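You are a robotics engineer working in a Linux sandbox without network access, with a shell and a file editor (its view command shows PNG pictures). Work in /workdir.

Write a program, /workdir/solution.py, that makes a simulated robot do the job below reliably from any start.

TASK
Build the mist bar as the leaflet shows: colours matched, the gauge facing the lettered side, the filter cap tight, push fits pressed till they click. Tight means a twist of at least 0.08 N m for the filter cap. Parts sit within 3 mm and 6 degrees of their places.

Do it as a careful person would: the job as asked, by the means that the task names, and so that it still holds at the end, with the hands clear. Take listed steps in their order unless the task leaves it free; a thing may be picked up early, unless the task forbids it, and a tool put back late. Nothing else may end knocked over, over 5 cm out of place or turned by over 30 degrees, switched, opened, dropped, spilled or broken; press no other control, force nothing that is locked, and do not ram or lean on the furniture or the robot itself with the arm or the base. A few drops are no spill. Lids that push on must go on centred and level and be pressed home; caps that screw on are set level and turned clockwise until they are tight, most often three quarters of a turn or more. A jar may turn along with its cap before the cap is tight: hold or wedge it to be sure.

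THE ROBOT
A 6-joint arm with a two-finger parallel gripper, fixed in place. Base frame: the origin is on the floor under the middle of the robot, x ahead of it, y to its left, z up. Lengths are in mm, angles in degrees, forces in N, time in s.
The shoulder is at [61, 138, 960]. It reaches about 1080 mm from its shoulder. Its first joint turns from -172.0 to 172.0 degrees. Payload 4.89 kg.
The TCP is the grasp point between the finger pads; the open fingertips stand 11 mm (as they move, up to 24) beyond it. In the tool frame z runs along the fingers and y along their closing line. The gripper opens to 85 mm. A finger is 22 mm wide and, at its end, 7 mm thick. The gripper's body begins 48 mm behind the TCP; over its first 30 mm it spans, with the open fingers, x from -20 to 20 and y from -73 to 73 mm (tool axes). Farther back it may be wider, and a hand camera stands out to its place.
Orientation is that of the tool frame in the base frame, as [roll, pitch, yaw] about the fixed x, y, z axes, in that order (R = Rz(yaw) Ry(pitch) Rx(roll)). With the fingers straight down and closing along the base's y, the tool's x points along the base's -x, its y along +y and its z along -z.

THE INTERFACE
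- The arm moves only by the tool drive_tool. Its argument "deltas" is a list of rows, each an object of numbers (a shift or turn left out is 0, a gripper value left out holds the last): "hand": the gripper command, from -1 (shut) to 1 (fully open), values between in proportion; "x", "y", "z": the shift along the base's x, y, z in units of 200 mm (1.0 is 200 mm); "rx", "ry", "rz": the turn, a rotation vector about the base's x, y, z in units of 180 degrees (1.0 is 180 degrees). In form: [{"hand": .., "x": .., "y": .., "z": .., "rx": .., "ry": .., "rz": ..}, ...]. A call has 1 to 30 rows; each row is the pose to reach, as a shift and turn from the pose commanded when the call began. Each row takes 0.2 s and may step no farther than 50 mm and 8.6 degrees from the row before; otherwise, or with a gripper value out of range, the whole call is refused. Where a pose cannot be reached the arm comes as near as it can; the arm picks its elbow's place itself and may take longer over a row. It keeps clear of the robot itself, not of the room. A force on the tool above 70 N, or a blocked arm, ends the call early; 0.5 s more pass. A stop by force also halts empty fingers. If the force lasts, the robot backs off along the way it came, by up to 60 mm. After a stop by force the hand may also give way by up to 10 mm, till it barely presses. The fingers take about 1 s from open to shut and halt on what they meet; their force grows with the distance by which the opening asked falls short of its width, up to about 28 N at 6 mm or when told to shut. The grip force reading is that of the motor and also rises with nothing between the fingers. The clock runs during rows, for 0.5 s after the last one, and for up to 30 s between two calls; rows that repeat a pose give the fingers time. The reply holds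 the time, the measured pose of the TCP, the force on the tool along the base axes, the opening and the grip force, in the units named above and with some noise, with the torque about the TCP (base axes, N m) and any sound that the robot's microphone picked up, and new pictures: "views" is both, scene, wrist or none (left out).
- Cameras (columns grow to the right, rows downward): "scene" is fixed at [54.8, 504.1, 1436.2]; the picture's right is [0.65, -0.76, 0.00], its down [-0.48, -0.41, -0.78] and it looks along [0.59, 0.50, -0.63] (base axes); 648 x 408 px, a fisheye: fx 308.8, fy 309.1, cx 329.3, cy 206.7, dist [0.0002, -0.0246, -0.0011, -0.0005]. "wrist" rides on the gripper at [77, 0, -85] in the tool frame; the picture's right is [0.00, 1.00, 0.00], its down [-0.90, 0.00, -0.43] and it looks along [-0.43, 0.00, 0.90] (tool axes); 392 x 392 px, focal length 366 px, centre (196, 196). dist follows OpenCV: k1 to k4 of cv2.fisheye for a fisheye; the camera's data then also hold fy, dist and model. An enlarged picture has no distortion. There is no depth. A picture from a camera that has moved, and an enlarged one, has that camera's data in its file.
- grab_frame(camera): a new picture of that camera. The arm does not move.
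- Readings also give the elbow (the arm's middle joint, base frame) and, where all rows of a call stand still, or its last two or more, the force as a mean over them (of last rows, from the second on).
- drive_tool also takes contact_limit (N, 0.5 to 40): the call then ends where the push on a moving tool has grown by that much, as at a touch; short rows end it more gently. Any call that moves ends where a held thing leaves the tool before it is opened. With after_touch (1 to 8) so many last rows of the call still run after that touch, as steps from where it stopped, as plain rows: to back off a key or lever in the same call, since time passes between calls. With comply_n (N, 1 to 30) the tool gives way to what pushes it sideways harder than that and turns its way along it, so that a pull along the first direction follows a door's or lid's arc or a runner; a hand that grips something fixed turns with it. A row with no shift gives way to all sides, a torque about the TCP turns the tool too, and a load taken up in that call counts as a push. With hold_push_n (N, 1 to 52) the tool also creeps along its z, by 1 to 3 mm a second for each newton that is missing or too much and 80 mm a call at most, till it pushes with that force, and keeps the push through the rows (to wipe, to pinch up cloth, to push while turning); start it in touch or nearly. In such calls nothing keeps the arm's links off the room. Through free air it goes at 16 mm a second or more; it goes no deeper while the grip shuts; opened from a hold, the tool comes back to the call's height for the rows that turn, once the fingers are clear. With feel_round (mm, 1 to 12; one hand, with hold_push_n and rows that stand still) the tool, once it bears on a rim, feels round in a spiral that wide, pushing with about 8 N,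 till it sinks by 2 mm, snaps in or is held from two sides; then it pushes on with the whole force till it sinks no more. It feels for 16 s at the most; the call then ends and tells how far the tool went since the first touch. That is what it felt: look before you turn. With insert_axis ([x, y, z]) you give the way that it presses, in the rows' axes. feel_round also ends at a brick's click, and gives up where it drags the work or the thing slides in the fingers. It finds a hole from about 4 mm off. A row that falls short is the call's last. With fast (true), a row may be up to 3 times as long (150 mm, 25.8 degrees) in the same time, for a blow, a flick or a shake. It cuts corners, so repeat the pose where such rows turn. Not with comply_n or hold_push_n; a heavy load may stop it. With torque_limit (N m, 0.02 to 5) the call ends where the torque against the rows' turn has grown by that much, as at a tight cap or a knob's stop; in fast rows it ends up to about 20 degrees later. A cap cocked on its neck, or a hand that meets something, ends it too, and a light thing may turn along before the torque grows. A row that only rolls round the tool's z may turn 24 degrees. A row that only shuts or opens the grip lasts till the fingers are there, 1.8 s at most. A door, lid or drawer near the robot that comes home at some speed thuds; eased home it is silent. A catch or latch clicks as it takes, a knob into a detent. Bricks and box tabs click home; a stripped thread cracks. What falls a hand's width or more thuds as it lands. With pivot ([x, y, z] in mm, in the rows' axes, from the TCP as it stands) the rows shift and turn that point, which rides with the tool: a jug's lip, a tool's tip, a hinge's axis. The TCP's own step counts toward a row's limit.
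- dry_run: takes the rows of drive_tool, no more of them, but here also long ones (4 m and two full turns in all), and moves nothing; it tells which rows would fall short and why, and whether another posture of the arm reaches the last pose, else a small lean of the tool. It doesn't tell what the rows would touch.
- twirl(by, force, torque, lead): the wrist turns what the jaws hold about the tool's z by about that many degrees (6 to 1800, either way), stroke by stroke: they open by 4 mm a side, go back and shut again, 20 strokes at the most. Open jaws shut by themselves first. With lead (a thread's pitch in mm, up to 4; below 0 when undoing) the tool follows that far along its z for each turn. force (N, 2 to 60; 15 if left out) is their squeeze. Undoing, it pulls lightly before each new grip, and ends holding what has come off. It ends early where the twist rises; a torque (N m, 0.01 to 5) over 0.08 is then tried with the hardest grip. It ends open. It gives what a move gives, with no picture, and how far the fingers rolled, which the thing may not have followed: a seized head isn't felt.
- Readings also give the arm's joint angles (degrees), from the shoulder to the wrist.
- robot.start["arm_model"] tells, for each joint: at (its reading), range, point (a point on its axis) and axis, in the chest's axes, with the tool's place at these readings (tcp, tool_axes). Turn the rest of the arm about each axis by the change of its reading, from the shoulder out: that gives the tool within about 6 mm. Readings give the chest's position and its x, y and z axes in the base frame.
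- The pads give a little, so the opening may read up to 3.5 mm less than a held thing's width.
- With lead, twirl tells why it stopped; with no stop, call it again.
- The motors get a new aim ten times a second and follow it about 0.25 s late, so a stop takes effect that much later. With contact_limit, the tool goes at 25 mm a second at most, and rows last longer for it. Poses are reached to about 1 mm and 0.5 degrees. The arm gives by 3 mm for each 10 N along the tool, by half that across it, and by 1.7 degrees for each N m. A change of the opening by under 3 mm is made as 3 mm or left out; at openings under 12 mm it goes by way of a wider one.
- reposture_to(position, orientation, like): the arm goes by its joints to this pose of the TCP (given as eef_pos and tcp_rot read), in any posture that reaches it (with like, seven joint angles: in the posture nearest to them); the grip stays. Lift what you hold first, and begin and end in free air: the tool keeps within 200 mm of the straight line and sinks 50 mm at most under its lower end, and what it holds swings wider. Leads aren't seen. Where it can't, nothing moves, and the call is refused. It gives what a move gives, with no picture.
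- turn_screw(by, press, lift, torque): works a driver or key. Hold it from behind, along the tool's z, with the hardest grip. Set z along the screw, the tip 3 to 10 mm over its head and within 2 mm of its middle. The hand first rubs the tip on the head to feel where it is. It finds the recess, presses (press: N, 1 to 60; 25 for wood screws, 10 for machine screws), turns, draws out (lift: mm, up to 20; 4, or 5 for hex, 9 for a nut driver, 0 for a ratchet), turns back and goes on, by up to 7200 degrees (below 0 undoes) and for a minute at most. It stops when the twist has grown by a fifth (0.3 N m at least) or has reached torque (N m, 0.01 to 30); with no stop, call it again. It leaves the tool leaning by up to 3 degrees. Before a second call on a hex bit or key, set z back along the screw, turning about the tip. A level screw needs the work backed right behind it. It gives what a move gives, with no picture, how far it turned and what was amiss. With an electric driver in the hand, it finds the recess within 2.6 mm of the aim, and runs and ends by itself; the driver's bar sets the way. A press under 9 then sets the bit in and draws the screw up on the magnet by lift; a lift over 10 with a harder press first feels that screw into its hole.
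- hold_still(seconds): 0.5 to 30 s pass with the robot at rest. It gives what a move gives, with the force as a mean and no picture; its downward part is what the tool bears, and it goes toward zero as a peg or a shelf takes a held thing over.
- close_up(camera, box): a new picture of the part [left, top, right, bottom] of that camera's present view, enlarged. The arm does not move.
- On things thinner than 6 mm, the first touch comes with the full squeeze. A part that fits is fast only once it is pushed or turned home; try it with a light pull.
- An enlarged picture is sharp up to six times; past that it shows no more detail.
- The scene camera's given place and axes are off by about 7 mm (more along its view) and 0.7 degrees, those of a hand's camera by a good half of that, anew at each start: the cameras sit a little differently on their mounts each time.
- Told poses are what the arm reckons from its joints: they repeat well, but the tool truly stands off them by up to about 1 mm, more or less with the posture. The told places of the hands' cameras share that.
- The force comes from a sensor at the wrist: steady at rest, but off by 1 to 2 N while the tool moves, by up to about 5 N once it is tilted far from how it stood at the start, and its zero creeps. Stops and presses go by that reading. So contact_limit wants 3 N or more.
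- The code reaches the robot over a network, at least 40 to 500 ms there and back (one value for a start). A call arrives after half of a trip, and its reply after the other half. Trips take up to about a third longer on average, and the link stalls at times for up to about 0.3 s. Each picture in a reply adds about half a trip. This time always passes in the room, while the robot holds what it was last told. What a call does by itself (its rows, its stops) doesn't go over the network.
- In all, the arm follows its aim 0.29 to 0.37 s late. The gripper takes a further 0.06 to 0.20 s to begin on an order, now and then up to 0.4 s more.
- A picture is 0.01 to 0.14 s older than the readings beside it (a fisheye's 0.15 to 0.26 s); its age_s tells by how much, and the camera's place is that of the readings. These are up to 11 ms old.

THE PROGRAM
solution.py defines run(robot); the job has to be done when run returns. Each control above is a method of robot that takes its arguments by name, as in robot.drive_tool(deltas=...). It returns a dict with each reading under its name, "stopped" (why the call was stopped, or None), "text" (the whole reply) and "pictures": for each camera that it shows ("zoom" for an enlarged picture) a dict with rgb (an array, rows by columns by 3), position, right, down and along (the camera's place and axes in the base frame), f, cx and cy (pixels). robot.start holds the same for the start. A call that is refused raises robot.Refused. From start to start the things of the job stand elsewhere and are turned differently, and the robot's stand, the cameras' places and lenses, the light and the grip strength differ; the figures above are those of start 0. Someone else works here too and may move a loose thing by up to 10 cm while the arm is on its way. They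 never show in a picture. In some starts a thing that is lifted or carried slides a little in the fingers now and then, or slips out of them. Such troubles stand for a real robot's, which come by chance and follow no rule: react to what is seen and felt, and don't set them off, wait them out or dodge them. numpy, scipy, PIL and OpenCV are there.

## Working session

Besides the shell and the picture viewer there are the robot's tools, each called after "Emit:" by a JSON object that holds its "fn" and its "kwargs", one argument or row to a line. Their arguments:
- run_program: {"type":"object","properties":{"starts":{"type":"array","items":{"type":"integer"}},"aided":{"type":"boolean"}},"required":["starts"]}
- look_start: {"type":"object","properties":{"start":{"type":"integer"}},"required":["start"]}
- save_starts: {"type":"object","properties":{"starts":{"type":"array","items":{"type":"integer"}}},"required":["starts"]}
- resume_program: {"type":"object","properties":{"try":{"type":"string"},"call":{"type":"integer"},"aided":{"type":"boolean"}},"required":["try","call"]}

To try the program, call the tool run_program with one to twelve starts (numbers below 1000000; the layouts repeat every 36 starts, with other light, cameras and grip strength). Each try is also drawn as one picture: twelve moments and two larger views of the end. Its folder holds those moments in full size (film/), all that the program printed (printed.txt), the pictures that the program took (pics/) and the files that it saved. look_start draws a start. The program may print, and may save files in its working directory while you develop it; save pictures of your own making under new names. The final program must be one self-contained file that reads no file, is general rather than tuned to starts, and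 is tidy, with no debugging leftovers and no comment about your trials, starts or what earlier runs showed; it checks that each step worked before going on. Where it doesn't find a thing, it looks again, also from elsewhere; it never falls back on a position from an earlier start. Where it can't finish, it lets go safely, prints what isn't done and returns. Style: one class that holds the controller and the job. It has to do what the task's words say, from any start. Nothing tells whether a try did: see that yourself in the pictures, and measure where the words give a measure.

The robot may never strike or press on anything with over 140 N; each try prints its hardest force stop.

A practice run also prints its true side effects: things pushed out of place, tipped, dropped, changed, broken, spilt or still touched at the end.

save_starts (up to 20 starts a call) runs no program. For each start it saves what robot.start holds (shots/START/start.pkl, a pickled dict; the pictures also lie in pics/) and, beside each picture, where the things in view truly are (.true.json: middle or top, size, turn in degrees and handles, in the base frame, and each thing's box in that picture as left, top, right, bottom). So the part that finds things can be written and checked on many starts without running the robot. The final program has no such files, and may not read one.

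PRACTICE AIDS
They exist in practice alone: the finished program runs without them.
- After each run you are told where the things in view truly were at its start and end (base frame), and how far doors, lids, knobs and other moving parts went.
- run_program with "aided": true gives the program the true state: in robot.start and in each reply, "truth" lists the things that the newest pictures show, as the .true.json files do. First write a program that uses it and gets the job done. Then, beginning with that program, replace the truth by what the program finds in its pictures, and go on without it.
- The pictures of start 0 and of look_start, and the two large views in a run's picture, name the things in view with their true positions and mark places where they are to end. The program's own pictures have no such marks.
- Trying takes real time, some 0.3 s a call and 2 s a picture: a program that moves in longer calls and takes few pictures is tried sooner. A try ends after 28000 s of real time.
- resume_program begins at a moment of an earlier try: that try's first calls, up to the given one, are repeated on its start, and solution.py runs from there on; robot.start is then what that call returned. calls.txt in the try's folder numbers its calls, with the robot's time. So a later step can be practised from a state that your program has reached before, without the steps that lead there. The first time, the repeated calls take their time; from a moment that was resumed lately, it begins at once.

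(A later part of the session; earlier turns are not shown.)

```bash
cd /workdir && cat src/c_job.py | sed -n 1,420p
```

```text
# ---------------------------------------------------------------- the controller and the job

BENCH_HEIGHTS = (720, 745, 770, 795, 820)
SLIDES = [(0, 0, 0), (0, 3, 0), (0, 3, 6), (0, 3, -6), (3, 2, 0), (-3, 2, 0), (0, 0, 6), (0, 0, -6), (0, 6, 0)]
BEARINGS = (40, 15, 65, -10, 90, -35, 115, -60)
SWEEPS = ((600, 0.8), (680, 0.7), (510, 0.6))  # how far out the camera goes, and how good a match must be
ENTERED = 7.0  # a part that comes this near to its seat is past the rim


class MistBarBuilder:
    def __init__(self, robot):
        self.robot, self.reply = robot, robot.start
        self.opening, self.mount = FULL_GAP, np.eye(4)
        self.board = self.bench = self.manifold = self.held = None
        self.loose, self.mounted, self.sockets, self.maps = {}, [], [], {}
        self.clicked, self.zero, self.misses = False, np.zeros(3), 0
        self.dice = np.random.default_rng(0)

    # ------------------------------------------------------------ moving

    def note(self, reply):
        self.reply = reply
        heard = ' '.join(line for line in reply['text'].splitlines() if line.startswith('heard'))
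        self.clicked = 'snap' in heard or 'click' in heard or self.clicked and 'pop' not in heard
        return reply

    def tool(self):
        return pose(self.reply['eef_pos'], Rotation.from_euler('xyz', self.reply['tcp_rot'], degrees=True).as_matrix())

    def drive(self, path, **options):
        """Runs through the poses, reckoned from where the tool is.  False if something stopped it."""
        origin = self.tool()
        for first in range(0, len(path), 30):
            rows = [dict(zip(('x', 'y', 'z', 'rx', 'ry', 'rz'),
                             map(float, [*(T[:3, 3] - origin[:3, 3]) / 200, *rotation_between(origin, T) / 180])),
                         hand=float(2 * self.opening / FULL_GAP - 1)) for T in path[first:first + 30]]
            reply = self.note(self.robot.drive_tool(deltas=rows, **options))
            if reply['stopped'] or 'out of reach' in reply['text']:
                return False
            origin = path[first + len(rows) - 1]
        return True

    def move(self, goal, step=25.0, **options):
        return self.drive(straight(self.tool(), goal, step) + [goal], **options)

    def set_opening(self, gap):
        self.opening = min(gap, FULL_GAP)
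        self.drive([self.tool()] * 2)

    def things(self, without=()):
        poses = {name: self.manifold @ PARTS[name].seat for name in self.mounted} | self.loose
        parts = [(PARTS[name].shape, T) for name, T in poses.items() if name not in without]
        return [(MANIFOLD, self.manifold)] + parts

    def land(self, without=()):
        things = self.things(without)
        key = b''.join(T.tobytes() for _, T in things) + self.board.tobytes()
        if key not in self.maps:
            self.maps = dict(list(self.maps.items())[-1:])
            self.maps[key] = terrain(self.board, things)
        return self.maps[key]

    def cloud(self):
        """Points on the hand and on what it holds, in the tool frame."""
        other = hand_points(self.opening) if self.held is None else apply(self.held.pose, self.held.shape.skin[::7])
        return np.concatenate([hand_points(self.reply['finger_gap']), other])

    def travel(self, goal, margin=15):
        """Goes up, over and down to the goal, no higher than the things on the way call for.

        A held part may have slid down in the fingers, so it is brought down by touch.
        """
        start, step = self.tool(), 42.0 if self.held is None else 25.0
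        z = max(start[2, 3], goal[2, 3])
        path = swing(start, goal, z, step)
        if self.board is not None:
            land = self.land()
            for _ in range(2):
                z += max(0, margin - headroom(land, 'wide', path, self.cloud()).min(), -arm_headroom(land, path).min())
                path = swing(start, goal, z, step)
        marks = [start, path[0], *path, path[-1]] + [goal, goal] * (self.held is None)
        if self.drive([T for a, b in zip(marks, marks[1:]) for T in straight(a, b, 1.15 * step)]) and self.held:
            self.move(goal, 5, contact_limit=6)

    # ------------------------------------------------------------ looking

    def picture(self, point=None, radius=None):
        """The wrist camera's view, or an enlargement of what lies within the radius of the point."""
        if point is None:
            picture = self.robot.grab_frame(camera='wrist')['pictures']['wrist']
        else:
            lens = self.robot.start['pictures']['wrist']
            whole = Record(camera=self.tool() @ CAMERA @ self.mount, f=lens['f'], centre=(lens['cx'], lens['cy']))
            size = len(lens['rgb'])
            half = np.clip(radius * scale_at(whole, point), size / 12, size / 2)
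            centre = np.clip(project(whole, point), half, size - half)
            box = [float(edge) for edge in np.round([*centre - half, *centre + half], 2)]
            picture = self.robot.close_up(camera='wrist', box=box)['pictures']['zoom']
        return make_view(picture, self.mount, self.reply['finger_gap'])

    def wide_view(self):
        """The whole picture, with what the hand holds masked like the fingers."""
        view = self.picture()
        if self.held is not None:
            view.fingers |= spread_out(silhouette(view, [(self.held.shape, self.tool() @ self.held.pose)]), 4)
        return view

    def viewpoints(self, point, distance, leans, aside=0):
        """Free tool poses from which the camera looks at the point, or by turns to its sides, and their wrist rolls."""
        options = list(product(range(-150, 151, 15), leans))
        poses = np.array([turn(z=azimuth(point)) @ turn(y=-out) @ turn(x=side) @ turn(z=180 + roll) @ DOWN
                          for roll, (out, side) in options])
        cameras = poses @ CAMERA
        offsets = np.resize([aside, -aside], (len(poses), 1)) * cameras[:, :3, 0]
        poses[:, :3, 3] = point + offsets - distance * cameras[:, :3, 2] - cameras[:, :3, 3]
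        land, cloud = self.land(), self.cloud()[::3]
        _, y, z = np.moveaxis(apply(inverse(self.board) @ poses, cloud), 2, 0)
        off_leaflet = (y < 215 + z / 4) | (z > 290)
        free = (reachable(poses) & (headroom(land, 'wide', poses, cloud) > 25) & (arm_headroom(land, poses) > 0)
                & (off_leaflet & (z > 90)).all(1))
        return poses[free], np.array([roll for roll, _ in options])[free]

    def lookouts(self, point, distance, count, slant=30):
        """Poses for `count` steep and open views of the point, from well different directions.

        The longer a search has been in vain, the more the directions are varied.
        """
        poses, rolls = self.viewpoints(point, distance, list(product((-20, 0, 15, 30, 45), (-15, 0, 15))))
        if not len(poses):
            return self.lookouts(point, distance + 40, count) if distance < 600 else []
        sight, land = (poses @ CAMERA)[:, :3, 2], self.land(list(self.loose))
        around = point + 12 * np.r_[np.eye(3), -np.eye(3)[:2]]
        hidden = np.array([out_of_sight(land, around, point - distance * s).mean() for s in sight])
        cost = (np.maximum(angle(sight, -UP) - slant, 0) / 15 + angle(poses[:, :3, 2], -UP) / 60 + abs(rolls) / 200
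                + 3 * hidden + self.dice.uniform(0, 0.4 * self.misses, len(poses)))
        apart = 4 * np.maximum(1 - angle(sight[:, None], sight) / 45, 0)
        if count == 1:
            return [poses[cost.argmin()]]
        pair = np.unravel_index((cost[:, None] + cost + apart).argmin(), apart.shape)
        return sorted(poses[list(pair)], key=lambda T: length(rotation_between(self.tool(), T)))

    def overview(self, bearing, radius):
        self.travel(shift(*polar(bearing, radius, 1230)) @ turn(z=bearing + 180) @ DOWN @ turn(y=5))
        return self.picture()

    def find_bench(self, radius, standard):
        """Finds the manifold from high up, then the board under it."""
        for bearing in BEARINGS:
            view = self.overview(bearing, radius)
            spot = spot_manifold(view, BENCH_HEIGHTS)
            if spot.score > standard:
                found = fit([view], MANIFOLD, spot.pose, (5, 5, 15, 0.01, 0.01, 3), (6, 4, 3, 2, 2))
                middle = found.pose[:3, 3]
                behind = np.clip(length((middle - SHOULDER)[:2]) - 200, 450, 680)
                views = [view] + [self.overview(azimuth(middle) + side, behind) for side in (-22, 22)]
                board = spot_board(views, found.pose)
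                if board.score > standard - 0.1:
                    self.manifold, self.board = found.pose, board.pose
                    return True
        return False

    def calibrate(self):
        """Solves for the camera's seat on the hand and the manifold's pose from many views of the rings."""
        middle = apply(self.manifold, RING_ROW.centre)
        poses, rolls = self.viewpoints(middle, 270, list(product((-25, 0, 25, 45), (-30, 0, 30))), aside=55)
        keep = (angle((poses @ CAMERA)[:, :3, 2], -UP) < 55) & (abs(rolls) < 130)
        poses, rolls = poses[keep], rolls[keep]
        chosen = [np.argmin(abs(rolls) + angle(poses[:, :3, 2], -UP))]
        while len(chosen) < 9:
            likeness = np.einsum('aij,bij,j->ab', poses[:, :3, :3], poses[chosen, :3, :3], [1, 1, 4])
            chosen.append(likeness.max(1).argmin())
        views = []
        for k in sorted(chosen, key=lambda k: rolls[k]):
            self.travel(poses[k])
            views.append(self.picture(middle, 90))
        rough, mount = sight_rings(views, self.manifold)
        fine = fit(views, RING_ROW, rough, (3, 3, 3, 0.01, 0.01, 2), (5, 4, 3, 2, 1, 1, 0.7), mount=mount)
        if fine.quality < 0.4:
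            return False
        self.manifold, self.mount = fine.pose, fine.mount
        self.board[2, 3] = self.manifold[2, 3] - MANIFOLD_HEIGHT
        return True

    def look_over(self, points, slant=15, distance=440):
        """A wide view of each of the points."""
        views, self.opening = [], FULL_GAP if self.held is None else self.opening
        for point in points:
            for T in self.lookouts(point, distance, 1, slant):
                self.travel(T)
                views.append(self.wide_view())
        return views

    def stations(self, columns):
        """Points whose wide views cover the board and the bench round it."""
        xs = np.linspace(-345, 345, columns)
        return apply(self.board, np.array([(x, -150, 0) for x in xs] + [(x, 90, 0) for x in xs[::-1]]))

    def look_closely(self, point, radius=55):
        views, self.opening = [], FULL_GAP
        for T in self.lookouts(point, 250, 2):
            self.travel(T)
            views.append(self.picture(point, radius))
        return views

    def get_bearings(self):
        """Finds the bench and the manifold, calibrates the camera and takes stock of the parts."""
        if not any(self.find_bench(*sweep) and self.calibrate() for sweep in SWEEPS):
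            return False
        views = self.look_over(self.stations(4))
        self.board = fit(views, BOARD, self.board, (8, 8, 0.01, 0.01, 0.01, 2), (12, 8, 5, 3, 2, 2), self.land()).pose
        wood = board_hues(views, self.board)
        self.bench = Record(board=self.board, wood=wood, corners=bench_outline(views, self.board, wood))
        self.take_stock(views)
        self.sockets = [pose(T[:3, 3]) for name, T in self.loose.items() if 'riser' in name and T[2, 2] > 0.98]
        return True

    def missing(self):
        return [part for name, part in PARTS.items() if name not in self.loose and name not in self.mounted]

    def take_stock(self, views, on_manifold=False):
        """Looks closely at whatever in the views may be a missing part, beside the manifold or also on it."""
        def known():
            return self.things()[1:] if on_manifold else self.things()

        barren = []
        for blob in find_blobs(views, self.bench, known(), {part.colour for part in self.missing()}):
            explained = any(length(apply(T, thing.skin) - blob.point).min() < 9 for thing, T in known())
            seen = any(other.colour == blob.colour and length((other.point - blob.point)[:2]) < 22 for other in barren)
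            wanted = any(part.colour == blob.colour for part in self.missing())
            if wanted and not (explained or seen) and len(barren) < 16 and not self.identify(blob, known()):
                barren.append(blob)

    def identify(self, blob, known):
        """Finds out which part the blob is and how it lies.  False if it is none."""
        views = self.look_closely(blob.point)
        if not views:
            return False
        rivals = [part for name, part in PARTS.items() if part.colour == blob.colour and name not in self.mounted]
        found = max((recognise(views, part, blob.point, self.bench, self.land(), known) for part in rivals),
                    key=lambda found: found.merit)
        if found.trust < (0.45 if self.misses < 4 else 0.35):
            return False
        self.register(found.part, found.pose, views)
        return True

    def register(self, part, T, views):
        T = settled(part.shape, T, self.board)
        self.loose[part.name] = face_forward(T, views) if part.shape is GAUGE else T

    def search_top(self, part):
        """Looks for a part on the manifold's top by its edges alone, as a grey one has the colour of the metal."""
        for x in (-100, 0, 100):
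            views = self.look_at_manifold(np.array([x, 0, 15]))
            spots = plane_grid(self.manifold @ shift(x=x), 48, 18, 6).reshape(-1, 3)
            found = max((fit(views, part.shape, T, (4, 4, 0.5, 1, 1, 15), (4, 3, 2, 1))
                         for spot in spots for T in resting_poses(part, spot)), key=lambda found: found.quality)
            if found.quality > 0.6:
                self.register(part, found.pose, views)
                return True
        return False

    def search(self, part, near):
        """Looks for a part round the place where it was last, then all over the bench and on the manifold."""
        ends = apply(self.manifold, np.array([(-70, 0, 0), (70, 0, 0)]))
        rounds = [[] if near is None else [near], self.stations(4), ends, self.stations(5), self.stations(3)]
        for self.misses, points in enumerate(rounds):
            if points is ends and self.search_top(part):
                break
            views = self.look_over(points)
            if views:
                self.take_stock(views, on_manifold=points is ends)
            if part.name in self.loose:
                break
        self.misses = 0
        return part.name in self.loose

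    def track_manifold(self, views):
        """Corrects the manifold's pose from the views.  False if it isn't about where it was."""
        start = raised(self.manifold, self.board[2, 3] + MANIFOLD_HEIGHT - self.manifold[2, 3])
        found = fit(views, MANIFOLD_TOP, start, (1.5, 1.5, 0.15, 0.01, 0.01, 0.7), (4, 3, 2, 1.5, 1, 0.7), self.land())
        if found.quality > 0.4:
            self.manifold = found.pose
        return found.quality > 0.4

    def find_manifold(self):
        """Finds the manifold anew after it has been moved."""
        before = self.manifold
        for slant in (10, 30):
            for view in self.look_over([before[:3, 3]], slant):
                rough = spot_manifold(view, [before[2, 3]]).pose
                self.manifold = fit([view], MANIFOLD_TOP, rough, (4, 4, 0.1, 0.01, 0.01, 3), (6, 4, 3, 2)).pose
                if self.track_manifold([view] + self.look_over([self.manifold[:3, 3]], 30, 300)):
                    return True
                self.manifold = before
        return False

    def look_at_manifold(self, point):
        """Close views of a point given in the manifold's frame, wherever the manifold now is."""
        views = self.look_closely(apply(self.manifold, point), 75)
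        if not self.track_manifold(views) and self.find_manifold():
            views = self.look_closely(apply(self.manifold, point), 75)
        return views

    # ------------------------------------------------------------ handling

    def plan(self, part, mishaps):
        """The part's next move.  After mishaps the choice of grasp is varied."""
        return plan_move(part, self.loose[part.name], self.manifold @ part.seat, self.board, self.things([part.name]),
                         self.sockets, lambda count: self.dice.uniform(0, 0.7 * mishaps, count))

    def clear_of(self, thing, T, tool, margin):
        """The tool pose, raised till the hand is above the thing."""
        lowest = apply(tool, hand_points(self.opening))[:, 2].min()
        return raised(tool, max(apply(T, thing.points)[:, 2].max() + margin - lowest, 20))

    def has_room(self, tool):
        return reachable(tool) and headroom(self.land(), 'exact', tool, hand_points(self.held.width)) > -1

    def force(self):
        return np.array(self.reply['contact_force']) - self.zero

    def tare(self):
        self.drive([self.tool()] * 3)
        self.zero = np.array(self.reply['contact_force'])

    def lower(self, goal, tries=1):
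        """Goes down to the goal or to a touch, and tells how far above the goal it ended."""
        for _ in range(tries):
            before = self.tool()[2, 3]
            if self.move(goal, 5, contact_limit=4) or not goal[2, 3] + 1 < self.tool()[2, 3] < before - 1.5:
                break
        return self.tool()[2, 3] - goal[2, 3]

    def holding(self):
        return self.reply['finger_gap'] > 4 and 'left the tool' not in (self.reply['stopped'] or '')

    def gripping(self):
        """Are the fingers as far apart as the grasp has them?"""
        return self.holding() and -4.5 < self.reply['finger_gap'] - self.held.width < 3

    def lift(self, pulls=(4, 7)):
        """Draws the held part up with growing pulls.  False if it is stuck or has left the fingers."""
        lifted = raised(self.tool(), 32)
        for pull in pulls:
            if self.holding():
                self.move(lifted, 5, contact_limit=pull)
                if not self.reply['stopped']:
                    return True
        return False

    def let_go(self, opening):
        """Opens the fingers and draws them up clear of the part.  Tells where the part was last."""
        thing, T = self.held.shape, self.tool() @ self.held.pose
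        self.held = None
        self.set_opening(opening)
        self.move(self.clear_of(thing, T, self.tool(), 12), 12)
        return apply(T, thing.centre)

    def sits_right(self, part, T):
        seat, centre = self.manifold @ part.seat, part.shape.centre
        askew = length(rotation_between(seat, T)) if part.shape is GAUGE else angle(T[:3, 2], UP)
        return askew < 5 and length(apply(T, centre) - apply(seat, centre)) < 3

    def pick(self, part, plan, standard):
        """Checks from close above that the part is still there, grips it and lifts it, unless it is stuck.

        A part that sits right is only tried with a light pull.
        """
        T, self.opening = self.loose[part.name], plan.start.opening
        goal = plan.start.pose @ plan.grasp.pose
        self.travel(self.clear_of(part.shape, T, goal, 10))
        centre = apply(T, part.shape.centre)
        view = self.picture(centre, part.shape.radius + 15)
        del self.loose[part.name]
        found = fit([view], part.shape, T, (2, 2, 0.1, 0.1, 0.1, 5), (4, 3, 2, 1.5, 1, 0.7), self.land())
        if found.quality < standard or length(apply(found.pose, part.shape.centre) - centre) > 6:
            return False
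        goal = found.pose @ inverse(T) @ goal
        self.move(self.clear_of(part.shape, found.pose, goal, 8))
        short = self.lower(goal, 3)
        if self.reply['stopped']:
            self.move(raised(self.tool(), 1.0))
        self.held = Record(shape=part.shape, width=plan.grasp.width,
                           pose=inverse(self.tool()) @ goal @ inverse(plan.grasp.pose))
        if short < 2.5:
            self.set_opening(0)
            if self.gripping():
                if self.lift() or not self.sits_right(part, T) and self.lift((12, 18, 7)):
                    return True
                if self.holding():
                    self.lower(goal)
                    self.loose[part.name] = found.pose
        self.let_go(plan.start.opening)
        return False

    def measure_held(self):
        """Corrects the part's pose in the fingers where it has slid or swung.  False if no pose fits the picture."""
        tool, thing, known = self.tool(), self.held.shape, self.held.pose
        view = self.picture(apply(tool @ known, thing.centre), thing.radius + 14)
        view.camera = inverse(tool) @ view.camera
        pads = shift(z=fingertip(self.held.width) - 8)
        leeway, reaches = (1.5, 0.5, 1.5, 1, 3, 1), (4, 3, 2, 1.5, 1, 0.7, 0.5)
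        fits = [fit([view], thing, known, (0.3, 0.5, 0.3, 1, 0.5, 1), reaches[3:]),
                fit([view], thing, known, leeway, reaches)]
        fits += [fit([view], thing, shift(x, 0, z) @ pads @ turn(y=swung) @ inverse(pads) @ known, leeway, reaches[2:])
                 for x, z, swung in SLIDES]
        merits = [found.quality - min(0.035 * length((found.pose - known)[:3, 3]), 0.13) for found in fits]
        if max(merits) > 0.4:
            self.held.pose = fits[np.argmax(merits)].pose
        return max(merits) > 0.4

    def aim(self, part, place, beyond):
        """Carries the part over its place on the manifold and measures both.  Gives the tool pose that joins them.

        The camera judges depth least well: it is only partly believed, and the aim can be set `beyond` the place.
        """
        mouth = part.entry - part.short
        for _ in range(3):
```

```bash
cd /workdir && cat src/c_job.py | sed -n 420,820p
```

```text
        for _ in range(3):
            expected = self.manifold @ place @ inverse(self.held.pose)
            self.travel(raised(expected, mouth + 12))
            if not (self.gripping() and self.measure_held()):
                return None
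            if not self.track_manifold([self.wide_view()]) and self.find_manifold():
                continue
            goal, foot = self.manifold @ place @ inverse(self.held.pose), self.held.pose[:3, 3]
            sight = unit(goal[:3, :3] @ (foot - CAMERA[:3, 3]))
            doubt = 0.6 * np.clip((apply(goal, foot) - apply(expected, foot)) @ sight, -2, 2)
            goal[:3, 3] += beyond * unit(np.cross(goal[:3, 1], UP)) - doubt * sight
            if not self.has_room(goal):
                return None
            if length(rotation_between(self.tool(), goal)) < 6 and length((self.tool() - goal)[:2, 3]) < 6:
                self.move(raised(goal, mouth + 3), 5, contact_limit=6)
                return goal if self.holding() else None
        return None

    def nudge(self, down):
        """One short step down, giving way to what pushes sideways."""
        side = np.clip(0.1 * self.force()[:2], -0.8, 0.8)
        self.drive([shift(*side, -down) @ self.tool()] * 3)

    def ease_in(self, goal, push):
        """Steps down till the goal is reached, the push is, or a click is heard.  Tells how far is left."""
        for _ in range(24):
            left = self.tool()[2, 3] - goal[2, 3]
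            if self.clicked or left < 0.3 or self.force()[2] > push or not self.holding():
                break
            self.nudge(min(left + 0.3, 2.0))
        return left

    def ease_off(self):
        for _ in range(6):
            if self.force()[2] > 3:
                self.nudge(-0.3 * self.force()[2])

    def insert(self, part, goal, press):
        """Feels the part into its seat, and with `press` pushes it till it clicks.  False if that fails."""
        self.tare()
        self.clicked = False
        self.lower(goal)
        left = self.ease_in(goal, 8 if press else 6)
        if ENTERED < left < part.entry - part.short + 4 and self.holding() and not self.clicked:
            self.drive([self.tool()] * 2, hold_push_n=10 if press else 6, feel_round=4, insert_axis=[0, 0, -1])
            left = self.ease_in(goal, 16 if press else 6)
        if press and left < ENTERED:
            self.ease_in(raised(goal, -5), 34)
        self.ease_off()
        return self.clicked if press else left < 3

    def fit_in(self, part, plan):
        """Puts the held part into its place on the manifold.  If it won't go, it is drawn out and aimed anew."""
        place = inverse(self.manifold) @ plan.end.pose
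        for beyond in (0, 1.3, -1.3):
            goal = self.aim(part, place, beyond)
            if goal is None:
                break
            if self.insert(part, goal if plan.final else raised(goal, 2.5), plan.final and part.joint == 'push'):
                return True
            if not (self.holding() and self.move(raised(self.tool(), part.entry + 5), 5, contact_limit=8)):
                return self.holding()
        return False

    def lay_down(self, place, grasp):
        """Sets the held part down at a place on the bench.  False if it has slid or left the fingers on the way."""
        self.travel(raised(place @ grasp.pose, 25))
        if not (self.gripping() and self.measure_held()):
            return False
        goal = place @ inverse(self.held.pose)
        goal = goal if self.has_room(goal) else place @ grasp.pose
        self.move(raised(goal, 18), 6)
        self.lower(raised(goal, -3), 2)
        return self.holding()

    def set_aside(self):
        """Lowers the held part onto a free place of the board, as flat as the hand allows, unless it is stuck."""
        if not self.lift():
            return
        land, thing = self.land(), self.held.shape
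        spot = free_spots(land, self.tool()[:3, 3])[0]
        tools = np.array([turn(z=yaw) @ turn(y=lean) @ DOWN for yaw in range(0, 360, 30) for lean in range(-50, 51, 5)])
        centres = apply(tools @ self.held.pose, thing.centre[None])[:, 0]
        heights = centres[:, 2] - apply(tools @ self.held.pose, thing.points[::5])[..., 2].min(1)
        tools[:, :3, 3] = spot + heights[:, None] * UP - centres
        hand = hand_points(min(self.held.width + 16, FULL_GAP))[::3]
        cramped = np.maximum(2 - np.minimum(headroom(land, 'near', tools, hand), arm_headroom(land, tools)), 0)
        cost = (heights + 3 * cramped + angle(tools[:, :3, 2], -UP) / 10 + 1000 * ~reachable(tools)
                + abs(np.nan_to_num(arm(tools)[0][:, 5])) / 60)
        goal = tools[cost.argmin()]
        self.travel(raised(goal, 35 + cramped[cost.argmin()]), 40)
        if self.holding():
            self.lower(raised(goal, -15), 3)

    def tighten(self):
        """Takes the cap from straight above and turns it till the twist rises."""
        top = self.manifold @ shift(FILTER_X, 0, 13 + fingertip(36))
        tools = np.array([top @ turn(z=spin) @ DOWN for spin in range(0, 360, 15)])
        tools = tools[reachable(tools)]
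        if not len(tools):
            return False
        goal, self.opening = tools[abs(arm(tools)[0][:, 5]).argmin()], 52.0
        self.travel(raised(goal, 35))
        tight = False
        if self.lower(goal, 3) < 3:
            self.set_opening(0)
            tight = self.reply['finger_gap'] > 30 and any(
                'rose to the torque' in self.note(self.robot.twirl(by=720, force=20, torque=0.2, lead=2))['text']
                for _ in range(5))
        self.set_opening(56)
        self.move(raised(self.tool(), 40), 12)
        return tight

    def straighten(self, part, T):
        """Squeezes a part that leans on its seat between the flat pads, along its lean, and presses it down."""
        seats = lookalikes(part, self.manifold @ part.seat)
        tools = (seats[:, None] @ np.array([grasp.pose for grasp in part.grasps])).reshape(-1, 4, 4)
        within = terrain(self.board, self.things() + [(part.shape, T)])
        cost, openings = hand_cost(tools, part.grasps[0].width, self.land(), within)
        cost += np.resize([grasp.cost for grasp in part.grasps], len(cost)) - 30 * abs(tools[:, :2, 1] @ unit(T[:2, 2]))
        if np.isinf(cost.min()):
            return
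        goal, opening = tools[cost.argmin()], openings[cost.argmin()]
        self.opening = opening
        self.travel(self.clear_of(part.shape, T, goal, 10))
        self.tare()
        if self.lower(goal, 3) < 2.5:
            self.set_opening(0)
            for _ in range(3):
                self.nudge(2.0)
            self.ease_off()
            self.set_opening(opening)
        self.move(self.clear_of(part.shape, T, self.tool(), 12), 12)

    def look_at_seat(self, part):
        """The part's pose, if it is seen on or just over its seat."""
        views, thing = self.look_at_manifold(apply(part.seat, part.shape.centre)), part.shape
        seat, faced = self.manifold @ part.seat, thing is GAUGE
        starts = [raised(seat, z) @ turn(z=spin) for z in (0, 6) for spin in (range(-80, 90, 20) if faced else [0])]
        found = max((fit(views, thing, T, (1.5, 1.5, 3, 3, 3, 8), (4, 3, 2, 1.5, 1, 0.7), self.land()) for T in starts),
                    key=lambda found: found.quality)
        miss = apply(found.pose, thing.centre) - apply(seat, thing.centre)
        if found.quality < 0.35 or length(miss[:2]) > 3.5 or miss[2] < -2.5:
            return None
        return face_forward(found.pose, views) if faced else found.pose

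    def confirm(self, part, fast):
        """Checks that the part sits right.  If it is at its seat, but not fast or askew, it counts as loose."""
        self.loose.pop(part.name, None)
        T = self.look_at_seat(part)
        for _ in range(3):
            if fast and part.rocks and T is not None and angle(T[:3, 2], UP) > 2.5:
                self.straighten(part, T)
                T = self.look_at_seat(part)
        if T is None:
            return False
        if fast and self.sits_right(part, T):
            self.mounted.append(part.name)
        else:
            self.loose[part.name] = T
        return part.name in self.mounted

    # ------------------------------------------------------------ the job

    def secure(self):
        """Moves round parts that lie on the very edge of the board, from where they could roll off the bench."""
        for part in PARTS.values():
            T = self.loose.get(part.name)
            if T is not None and part.step < 360 and abs(T[2, 2]) < 0.2:
                last = apply(T, part.shape.centre)
                plan = -2 < (BOARD_HALF - abs(apply(inverse(self.board), last)[:2])).min() < 4 and self.plan(part, 0)
                if plan and self.pick(part, plan, 0.5):
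                    self.set_aside()
                    last = self.let_go(plan.grasp.width + 16)
                if part.name not in self.loose:
                    self.search(part, last)

    def carry(self, part, plan):
        """Takes the held part to the plan's end, or else sets it aside.  Tells if it got there and where it is."""
        arrived = self.fit_in(part, plan) if plan.on_manifold else self.lay_down(plan.end.pose, plan.grasp)
        if arrived and not plan.final:
            self.loose[part.name] = plan.end.pose
        elif not arrived:
            self.set_aside()
        return arrived, self.let_go(plan.end.opening if arrived else plan.grasp.width + 16)

    def add(self, part):
        """Brings one part to its seat and makes it fast; after a mishap it looks for the part and tries again."""
        last, mishaps, self.clicked = None, 0, False
        for _ in range(14):
            lost = part.name not in self.loose
            if lost and not self.search(part, last):
                return False
            last, plan = apply(self.loose[part.name], part.shape.centre), self.plan(part, mishaps)
            if plan is None:
                del self.loose[part.name]
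            if plan and self.pick(part, plan, 0.3 if lost else 0.5):
                placed, last = self.carry(part, plan)
                if placed and not plan.final:
                    continue
            else:
                placed = part.name in self.loose
            if length((last - apply(self.manifold, part.seat[:3, 3]))[:2]) < 40:
                fast = part.joint == 'drop' or placed and (self.tighten() if part.joint == 'screw' else self.clicked)
                if self.confirm(part, fast):
                    return True
            mishaps += 1
        return False

    def withdraw(self):
        """Sets down what may still be held and takes the hand away from the work."""
        if self.held is not None:
            self.set_aside()
            self.let_go(self.held.width + 16)
        self.move(raised(self.tool(), 100))

    def build(self):
        try:
            if self.get_bearings():
                self.secure()
                all(self.add(part) for part in PARTS.values())
        except self.robot.Refused as refusal:
            print('The robot refused:', refusal)
        self.withdraw()
        left = [name for name in PARTS if name not in self.mounted]
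        print('Not done: ' + ', '.join(left) if left else 'The mist bar is built.')


def run(robot):
    MistBarBuilder(robot).build()
```

Emit:
{"fn": "run_program", "kwargs": {
  "starts": [3060,3061,3065,3066,3067,3068,3069,3070,3071,3072]
}}

```text
start 3060: the program ran to its end; ended at 1079 s after 403 calls; force stops 0; side effects: none; picture: runs/034_start3060/film.png
truly, at the start (base frame, mm): mist bar manifold middle [592.0, 446.0, 760.0], turned -43.0 degrees; filter cartridge middle [194.0, 571.0, 728.0], turned -41.0 degrees; riser pipe middle [790.0, 276.0, 739.0], turned -54.0 degrees; mist nozzle middle [593.0, 320.0, 741.0], turned -97.0 degrees; riser pipe middle [779.0, 235.0, 763.0], turned -43.0 degrees; mist nozzle middle [916.0, 184.0, 729.0], turned -88.0 degrees; riser pipe middle [822.0, 194.0, 769.0], turned -43.0 degrees; mist nozzle middle [656.0, 141.0, 730.0], turned 119.0 degrees; filter cap middle [261.0, 532.0, 742.0], turned 116.0 degrees; valve wheel middle [456.0, 342.0, 738.0], turned 133.0 degrees; pressure gauge middle [302.0, 601.0, 741.0], turned 122.0 degrees
truly, at the end (base frame, mm): mist bar manifold middle [592.0, 446.0, 760.0], turned -43.0 degrees; riser pipe middle [578.0, 459.0, 782.0], turned -20.0 degrees; mist nozzle middle [578.0, 459.0, 811.0], turned 92.0 degrees; riser pipe middle [615.0, 425.0, 788.0], turned -28.0 degrees; mist nozzle middle [614.0, 425.0, 823.0], turned -79.0 degrees; riser pipe middle [651.0, 391.0, 794.0], turned -48.0 degrees; mist nozzle middle [651.0, 391.0, 835.0], turned 44.0 degrees; filter cap middle [505.0, 528.0, 786.0], turned 99.0 degrees; valve wheel middle [542.0, 494.0, 789.0], turned 46.0 degrees; pressure gauge middle [687.0, 356.0, 788.0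], turned -43.0 degrees; mist bar board middle [603.0, 450.0, 732.0], turned -43.0 degrees
The mist bar is built.
final leans [0.4, 0.7, 0.7]

start 3061: the program ran to its end; ended at 1032 s after 415 calls; force stops 0; side effects: none; picture: runs/034_start3061/film.png
truly, at the start (base frame, mm): mist bar manifold middle [598.0, 546.0, 760.0], turned -43.0 degrees; filter cartridge middle [291.0, 743.0, 754.0], turned -117.0 degrees; riser pipe middle [754.0, 321.0, 739.0], turned -78.0 degrees; mist nozzle middle [678.0, 219.0, 730.0], turned -175.0 degrees; riser pipe middle [788.0, 338.0, 763.0], turned -43.0 degrees; mist nozzle middle [684.0, 303.0, 742.0], turned 18.0 degrees; riser pipe middle [832.0, 297.0, 769.0], turned -43.0 degrees; mist nozzle middle [747.0, 265.0, 742.0], turned -23.0 degrees; filter cap middle [323.0, 572.0, 741.0], turned 21.0 degrees; valve wheel middle [457.0, 518.0, 743.0], turned 147.0 degrees; pressure gauge middle [448.0, 683.0, 741.0], turned -52.0 degrees
truly, at the end (base frame, mm): mist bar manifold middle [598.0, 546.0, 760.0], turned -42.0 degrees; riser pipe middle [584.0, 559.0, 782.0], turned -100.0 degrees; mist nozzle middle [584.0, 559.0, 811.0], turned 4.0 degrees; riser pipe middle [621.0, 525.0, 788.0], turned -29.0 degrees; mist nozzle middle [621.0, 525.0, 823.0], turned -142.0 degrees; riser pipe middle [658.0, 491.0, 794.0], turned -46.0 degrees; mist nozzle middle [658.0, 491.0, 835.0], turned -60.0 degrees; filter cap middle [510.0, 626.0, 786.0], turned 15.0 degrees; valve wheel middle [547.0, 593.0, 789.0], turned 92.0 degrees; pressure gauge middle [695.0, 458.0, 788.0], turned -42.0 degrees; mist bar board middle [609.0, 550.0, 732.0], turned -43.0 degrees
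truly, parts that move: saucers drawer slides from 0 (shut) to 270 (open) mm: 0 at the start, 0 to 0 on the way, 0 at the end
The mist bar is built.
final leans [0.2, 0.2, 0.5]

start 3065: the program ran to its end; ended at 1147 s after 415 calls; force stops 0; side effects: none; picture: runs/034_start3065/film.png
truly, at the start (base frame, mm): mist bar manifold middle [594.0, 453.0, 760.0], turned -56.0 degrees; filter cartridge middle [457.0, 672.0, 754.0], turned -42.0 degrees; riser pipe middle [758.0, 228.0, 739.0], turned -128.0 degrees; mist nozzle middle [697.0, 144.0, 729.0], turned -117.0 degrees; riser pipe middle [809.0, 245.0, 763.0], turned -45.0 degrees; mist nozzle middle [746.0, 143.0, 742.0], turned -87.0 degrees; riser pipe middle [851.0, 203.0, 769.0], turned -45.0 degrees; filter cap middle [343.0, 647.0, 747.0], turned 145.0 degrees; valve wheel middle [748.0, 486.0, 743.0], turned -137.0 degrees; pressure gauge middle [483.0, 381.0, 737.0], turned 19.0 degrees
truly, at the end (base frame, mm): mist bar manifold middle [594.0, 452.0, 760.0], turned -56.0 degrees; riser pipe middle [584.0, 469.0, 782.0], turned -23.0 degrees; mist nozzle middle [583.0, 469.0, 811.0], turned 85.0 degrees; riser pipe middle [611.0, 427.0, 788.0], turned -40.0 degrees; mist nozzle middle [611.0, 427.0, 823.0], turned -103.0 degrees; riser pipe middle [639.0, 386.0, 794.0], turned -34.0 degrees; mist nozzle middle [639.0, 386.0, 835.0], turned -156.0 degrees; filter cap middle [528.0, 551.0, 786.0], turned 120.0 degrees; valve wheel middle [556.0, 510.0, 789.0], turned -56.0 degrees; pressure gauge middle [667.0, 344.0, 788.0], turned -55.0 degrees; mist bar board middle [640.0, 465.0, 732.0], turned -45.0 degrees
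The mist bar is built.
final leans [0.5, 1.7, 0.7]

start 3066: the program ran to its end; ended at 1159 s after 435 calls; force stops 0; side effects: none; picture: runs/034_start3066/film.png
truly, at the start (base frame, mm): mist bar manifold middle [583.0, 423.0, 760.0], turned -45.0 degrees; filter cartridge middle [470.0, 587.0, 754.0], turned -158.0 degrees; riser pipe middle [805.0, 232.0, 739.0], turned -143.0 degrees; mist nozzle middle [636.0, 126.0, 729.0], turned -131.0 degrees; riser pipe middle [762.0, 206.0, 763.0], turned -45.0 degrees; mist nozzle middle [848.0, 292.0, 742.0], turned 115.0 degrees; riser pipe middle [805.0, 163.0, 769.0], turned -45.0 degrees; mist nozzle middle [785.0, 122.0, 742.0], turned 111.0 degrees; filter cap middle [596.0, 568.0, 747.0], turned 54.0 degrees; valve wheel middle [521.0, 352.0, 743.0], turned -82.0 degrees; pressure gauge middle [373.0, 428.0, 741.0], turned 110.0 degrees; mist bar board middle [594.0, 426.0, 732.0], turned -45.0 degrees
truly, at the end (base frame, mm): mist bar manifold middle [583.0, 423.0, 760.0], turned -45.0 degrees; riser pipe middle [569.0, 437.0, 782.0], turned -148.0 degrees; mist nozzle middle [569.0, 437.0, 811.0], turned -11.0 degrees; riser pipe middle [605.0, 402.0, 788.0], turned -38.0 degrees; mist nozzle middle [605.0, 402.0, 823.0], turned -160.0 degrees; riser pipe middle [640.0, 366.0, 794.0], turned -40.0 degrees; mist nozzle middle [640.0, 366.0, 835.0], turned -169.0 degrees; filter cap middle [499.0, 508.0, 786.0], turned 57.0 degrees; valve wheel middle [534.0, 473.0, 789.0], turned -135.0 degrees; pressure gauge middle [675.0, 330.0, 788.0], turned -45.0 degrees; mist bar board middle [594.0, 426.0, 732.0], turned -45.0 degrees
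The mist bar is built.
final leans [0.6, 0.2, 0.4]

start 3067: the program ran to its end; ended at 1518 s after 585 calls; force stops 0; side effects: none; picture: runs/034_start3067/film.png
truly, at the start (base frame, mm): mist bar manifold middle [635.0, 621.0, 760.0], turned -44.0 degrees; filter cartridge middle [524.0, 486.0, 728.0], turned 136.0 degrees; riser pipe middle [870.0, 398.0, 739.0], turned -161.0 degrees; mist nozzle middle [597.0, 380.0, 729.0], turned 152.0 degrees; riser pipe middle [818.0, 407.0, 763.0], turned -44.0 degrees; mist nozzle middle [753.0, 297.0, 741.0], turned -86.0 degrees; riser pipe middle [861.0, 365.0, 769.0], turned -44.0 degrees; mist nozzle middle [484.0, 505.0, 729.0], turned 167.0 degrees; filter cap middle [387.0, 826.0, 747.0], turned -113.0 degrees; valve wheel middle [694.0, 700.0, 743.0], turned -105.0 degrees; pressure gauge middle [532.0, 811.0, 741.0], turned 82.0 degrees
truly, at the end (base frame, mm): mist bar manifold middle [636.0, 622.0, 760.0], turned -45.0 degrees; riser pipe middle [622.0, 635.0, 782.0], turned -30.0 degrees; mist nozzle middle [622.0, 635.0, 811.0], turned 145.0 degrees; riser pipe middle [658.0, 600.0, 788.0], turned -14.0 degrees; mist nozzle middle [658.0, 600.0, 823.0], turned 132.0 degrees; riser pipe middle [693.0, 565.0, 794.0], turned -166.0 degrees; mist nozzle middle [693.0, 565.0, 835.0], turned -55.0 degrees; filter cap middle [551.0, 706.0, 786.0], turned -127.0 degrees; valve wheel middle [587.0, 671.0, 789.0], turned -180.0 degrees; pressure gauge middle [729.0, 530.0, 788.0], turned -45.0 degrees; mist bar board middle [646.0, 624.0, 732.0], turned -44.0 degrees
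truly, parts that move: saucers drawer slides from 0 (shut) to 270 (open) mm: 0 at the start, 0 to 0 on the way, 0 at the end
The mist bar is built.
final leans [0.1, 0.4, 0.8]

start 3068: the program ran to its end; ended at 999 s after 376 calls; force stops 0; side effects: none; picture: runs/034_start3068/film.png
truly, at the start (base frame, mm): mist bar manifold middle [545.0, 516.0, 760.0], turned 158.0 degrees; filter cartridge middle [430.0, 716.0, 754.0], turned 70.0 degrees; riser pipe middle [725.0, 320.0, 739.0], turned 70.0 degrees; mist nozzle middle [790.0, 287.0, 741.0], turned 85.0 degrees; riser pipe middle [735.0, 243.0, 763.0], turned -47.0 degrees; mist nozzle middle [619.0, 219.0, 741.0], turned 50.0 degrees; riser pipe middle [776.0, 199.0, 769.0], turned -47.0 degrees; mist nozzle middle [496.0, 342.0, 741.0], turned 44.0 degrees; filter cap middle [327.0, 602.0, 747.0], turned 64.0 degrees; valve wheel middle [763.0, 513.0, 732.0], turned -45.0 degrees; pressure gauge middle [350.0, 501.0, 741.0], turned 34.0 degrees
truly, at the end (base frame, mm): mist bar manifold middle [545.0, 515.0, 760.0], turned 158.0 degrees; riser pipe middle [564.0, 508.0, 782.0], turned 99.0 degrees; mist nozzle middle [564.0, 508.0, 811.0], turned -1.0 degrees; riser pipe middle [517.0, 527.0, 788.0], turned -16.0 degrees; mist nozzle middle [517.0, 527.0, 823.0], turned -127.0 degrees; riser pipe middle [471.0, 546.0, 794.0], turned -30.0 degrees; mist nozzle middle [471.0, 545.0, 835.0], turned -119.0 degrees; filter cap middle [656.0, 470.0, 786.0], turned 29.0 degrees; valve wheel middle [610.0, 489.0, 789.0], turned -68.0 degrees; pressure gauge middle [425.0, 564.0, 788.0], turned 158.0 degrees; mist bar board middle [573.0, 468.0, 732.0], turned -47.0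 degrees
The mist bar is built.
final leans [0.3, 1.0, 0.3]

start 3069: the program ran to its end; ended at 1224 s after 425 calls; force stops 0; side effects: none; picture: runs/034_start3069/film.png
truly, at the start (base frame, mm): mist bar manifold middle [644.0, 439.0, 760.0], turned 139.0 degrees; filter cartridge middle [739.0, 615.0, 754.0], turned -141.0 degrees; riser pipe middle [857.0, 267.0, 739.0], turned -104.0 degrees; mist nozzle middle [940.0, 280.0, 741.0], turned 41.0 degrees; riser pipe middle [851.0, 222.0, 763.0], turned -46.0 degrees; mist nozzle middle [645.0, 293.0, 741.0], turned 53.0 degrees; riser pipe middle [892.0, 179.0, 769.0], turned -46.0 degrees; mist nozzle middle [820.0, 300.0, 741.0], turned -137.0 degrees; filter cap middle [644.0, 611.0, 747.0], turned 158.0 degrees; valve wheel middle [530.0, 385.0, 743.0], turned 11.0 degrees; pressure gauge middle [571.0, 685.0, 741.0], turned 151.0 degrees
truly, at the end (base frame, mm): mist bar manifold middle [644.0, 439.0, 760.0], turned 139.0 degrees; riser pipe middle [659.0, 426.0, 782.0], turned 178.0 degrees; mist nozzle middle [659.0, 426.0, 811.0], turned -151.0 degrees; riser pipe middle [621.0, 459.0, 788.0], turned -25.0 degrees; mist nozzle middle [621.0, 459.0, 823.0], turned -170.0 degrees; riser pipe middle [584.0, 492.0, 794.0], turned -26.0 degrees; mist nozzle middle [584.0, 492.0, 835.0], turned 79.0 degrees; filter cap middle [734.0, 361.0, 786.0], turned 133.0 degrees; valve wheel middle [697.0, 394.0, 789.0], turned -41.0 degrees; pressure gauge middle [546.0, 525.0, 788.0], turned 139.0 degrees; mist bar board middle [687.0, 446.0, 732.0], turned -46.0 degrees
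truly, parts that move: saucers drawer slides from 0 (shut) to 270 (open) mm: 0 at the start, 0 to 0 on the way, 0 at the end
The mist bar is built.
final leans [0.2, 0.6, 0.2]

start 3070: the program ran to its end; ended at 1180 s after 446 calls; force stops 0; side effects: none; picture: runs/034_start3070/film.png
truly, at the start (base frame, mm): mist bar manifold middle [509.0, 577.0, 760.0], turned -54.0 degrees; filter cartridge middle [179.0, 596.0, 742.0], turned -54.0 degrees; riser pipe middle [713.0, 357.0, 739.0], turned 64.0 degrees; mist nozzle middle [739.0, 533.0, 741.0], turned 68.0 degrees; riser pipe middle [705.0, 297.0, 763.0], turned -44.0 degrees; mist nozzle middle [808.0, 355.0, 741.0], turned 39.0 degrees; riser pipe middle [748.0, 256.0, 769.0], turned -44.0 degrees; mist nozzle middle [745.0, 214.0, 741.0], turned 55.0 degrees; valve wheel middle [361.0, 438.0, 732.0], turned -132.0 degrees; pressure gauge middle [450.0, 405.0, 741.0], turned -143.0 degrees; mist bar board middle [531.0, 513.0, 732.0], turned -44.0 degrees
truly, at the end (base frame, mm): mist bar manifold middle [509.0, 576.0, 760.0], turned -53.0 degrees; riser pipe middle [497.0, 592.0, 782.0], turned -138.0 degrees; mist nozzle middle [497.0, 592.0, 811.0], turned 84.0 degrees; riser pipe middle [527.0, 552.0, 788.0], turned -10.0 degrees; mist nozzle middle [527.0, 552.0, 823.0], turned -144.0 degrees; riser pipe middle [557.0, 512.0, 794.0], turned -13.0 degrees; mist nozzle middle [557.0, 512.0, 835.0], turned -169.0 degrees; filter cap middle [437.0, 672.0, 786.0], turned 12.0 degrees; valve wheel middle [467.0, 632.0, 789.0], turned -47.0 degrees; pressure gauge middle [587.0, 472.0, 788.0], turned -53.0 degrees; mist bar board middle [531.0, 513.0, 732.0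], turned -44.0 degrees
The mist bar is built.
final leans [0.3, 0.3, 0.2]

start 3071: the program ran to its end; ended at 1109 s after 424 calls; force stops 0; side effects: none; picture: runs/034_start3071/film.png
truly, at the start (base frame, mm): mist bar manifold middle [628.0, 459.0, 760.0], turned -45.0 degrees; filter cartridge middle [349.0, 645.0, 754.0], turned 74.0 degrees; riser pipe middle [743.0, 275.0, 739.0], turned -44.0 degrees; riser pipe middle [808.0, 243.0, 763.0], turned -45.0 degrees; mist nozzle middle [459.0, 378.0, 729.0], turned -81.0 degrees; riser pipe middle [851.0, 200.0, 769.0], turned -45.0 degrees; mist nozzle middle [585.0, 263.0, 729.0], turned -139.0 degrees; filter cap middle [558.0, 692.0, 747.0], turned 11.0 degrees; valve wheel middle [723.0, 649.0, 731.0], turned 162.0 degrees; pressure gauge middle [479.0, 506.0, 741.0], turned -9.0 degrees
truly, at the end (base frame, mm): mist bar manifold middle [627.0, 459.0, 760.0], turned -45.0 degrees; riser pipe middle [614.0, 472.0, 782.0], turned -66.0 degrees; mist nozzle middle [614.0, 473.0, 811.0], turned 114.0 degrees; riser pipe middle [649.0, 437.0, 788.0], turned -23.0 degrees; mist nozzle middle [649.0, 437.0, 823.0], turned -143.0 degrees; riser pipe middle [685.0, 402.0, 794.0], turned -10.0 degrees; mist nozzle middle [685.0, 402.0, 835.0], turned -73.0 degrees; filter cap middle [543.0, 543.0, 786.0], turned 8.0 degrees; valve wheel middle [578.0, 508.0, 789.0], turned 90.0 degrees; pressure gauge middle [720.0, 367.0, 788.0], turned -46.0 degrees; mist bar board middle [639.0, 462.0, 732.0], turned -45.0 degrees
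truly, parts that move: saucers drawer slides from 0 (shut) to 270 (open) mm: 0 at the start, 0 to 0 on the way, 0 at the end
The mist bar is built.
final leans [0.5, 0.7, 0.5]

start 3072: the program ran to its end; ended at 1246 s after 493 calls; force stops 0; side effects: none; picture: runs/034_start3072/film.png
truly, at the start (base frame, mm): mist bar manifold middle [675.0, 533.0, 760.0], turned -52.0 degrees; filter cartridge middle [525.0, 692.0, 754.0], turned -155.0 degrees; riser pipe middle [874.0, 335.0, 739.0], turned 118.0 degrees; mist nozzle middle [563.0, 358.0, 729.0], turned 152.0 degrees; riser pipe middle [847.0, 289.0, 763.0], turned -47.0 degrees; mist nozzle middle [865.0, 432.0, 741.0], turned 180.0 degrees; riser pipe middle [887.0, 245.0, 769.0], turned -47.0 degrees; mist nozzle middle [659.0, 422.0, 741.0], turned 88.0 degrees; filter cap middle [520.0, 753.0, 747.0], turned -172.0 degrees; valve wheel middle [639.0, 736.0, 743.0], turned -82.0 degrees; pressure gauge middle [430.0, 758.0, 741.0], turned -174.0 degrees
truly, at the end (base frame, mm): mist bar manifold middle [675.0, 534.0, 760.0], turned -52.0 degrees; riser pipe middle [663.0, 549.0, 782.0], turned -130.0 degrees; mist nozzle middle [663.0, 549.0, 811.0], turned 119.0 degrees; riser pipe middle [694.0, 510.0, 788.0], turned -42.0 degrees; mist nozzle middle [694.0, 510.0, 823.0], turned -165.0 degrees; riser pipe middle [725.0, 470.0, 794.0], turned -50.0 degrees; mist nozzle middle [725.0, 470.0, 835.0], turned -147.0 degrees; filter cap middle [602.0, 627.0, 786.0], turned 154.0 degrees; valve wheel middle [633.0, 588.0, 789.0], turned -142.0 degrees; pressure gauge middle [756.0, 431.0, 788.0], turned -51.0 degrees; mist bar board middle [686.0, 515.0, 732.0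], turned -47.0 degrees
truly, parts that move: saucers drawer slides from 0 (shut) to 270 (open) mm: 0 at the start, 0 to 0 on the way, 0 at the end
The mist bar is built.
final leans [0.4, 0.8, 0.7]
```

```bash
cd /workdir && cp final.py tmp/final_v10.py && python st.py 034 30 2>&1 | cut -c1-220 | head -120
```

```text
start3060 1078.5 138 plans 12 | pick#9 fcap q0.62
start3061 1031.7 142 plans 12 | 
start3065 1146.3 159 plans 13 | 
start3066 1158.8 178 plans 14 | pick#9 fcap q0.66
start3067 1518.2 248 plans 20 | 340.4 ASIDE ynoz; 362.1 search True; pick#10 fcap q0.66; pick#16 vwhe q0.05; 584.5 pick False; 604.6 search True; 695.3 search True; held#26 rris 44>45 w15 q0.70>0.87 d8.7 r10; feel rris; 
start3068 999.1 135 plans 10 | pick#15 vwhe q0.65
start3069 1223.9 181 plans 13 | 
start3070 1180.1 177 plans 14 | SLIP@305.6 rnoz; 311.1 pick False; 332.8 search True; pick#16 vwhe q0.55
start3071 1108.5 150 plans 13 | held#4 fcar 0>0 w16 q0.67>0.74 d3.1 r3; SLIP@585.7 rris; 587.3 ASIDE rris; 608.1 search True; held#61 ggau 45>45 w40 q0.31>0.93 d5.0 r6; feel ggau
start3072 1246.2 202 plans 15 | feel ynoz; 863.5 straighten None; SLIP@1002.7 ggau; 1005.2 lay_down False; 1005.2 ASIDE ggau; 1026.6 search True; held#66 ggau 0>0 w40 q0.75>0.86 d3.6 r4; held#71 ggau 0>0 w18 q0.33>0.78 d
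find_bench [0.46 0.46 0.48 0.5  0.66]
calibrate [0.75 0.77 0.81 0.85 0.86]
get_bearings [0.5  0.51 0.54 0.58 0.65]
pick [0.05 0.71 0.8  0.87 0.95]
measure_held [0.28 0.62 0.67 0.78 0.9 ]
track_manifold [0.5  0.64 0.71 0.82 0.91]
seen_at_seat [0.08 0.13 0.18 0.68 0.84]
cartridge [0, 0, 0, 0, 0, 0, 0, 0, 0, 1]
cap [0, 0, 0, 0, 0, 0, 0, 0, 0, 0]
wheel [20, 20, 21, 21, 21, 22, 22, 22, 23, 25]
riser [13, 14, 14, 14, 14, 14, 15, 15, 15, 15, 15, 15, 15, 15, 15, 15, 15, 15, 15, 15, 16, 16, 16, 16, 17, 17, 17, 18, 18, 18, 24]
nozzle [11, 11, 11, 12, 12, 12, 12, 12, 12, 12, 12, 12, 12, 13, 13, 13, 13, 13, 13, 13, 13, 13, 13, 14, 14, 14, 14, 14, 14, 15]
gauge [0, 0, 0, 0, 0, 0, 9, 18, 18, 18, 18, 20, 20, 20, 22, 22, 29]
```

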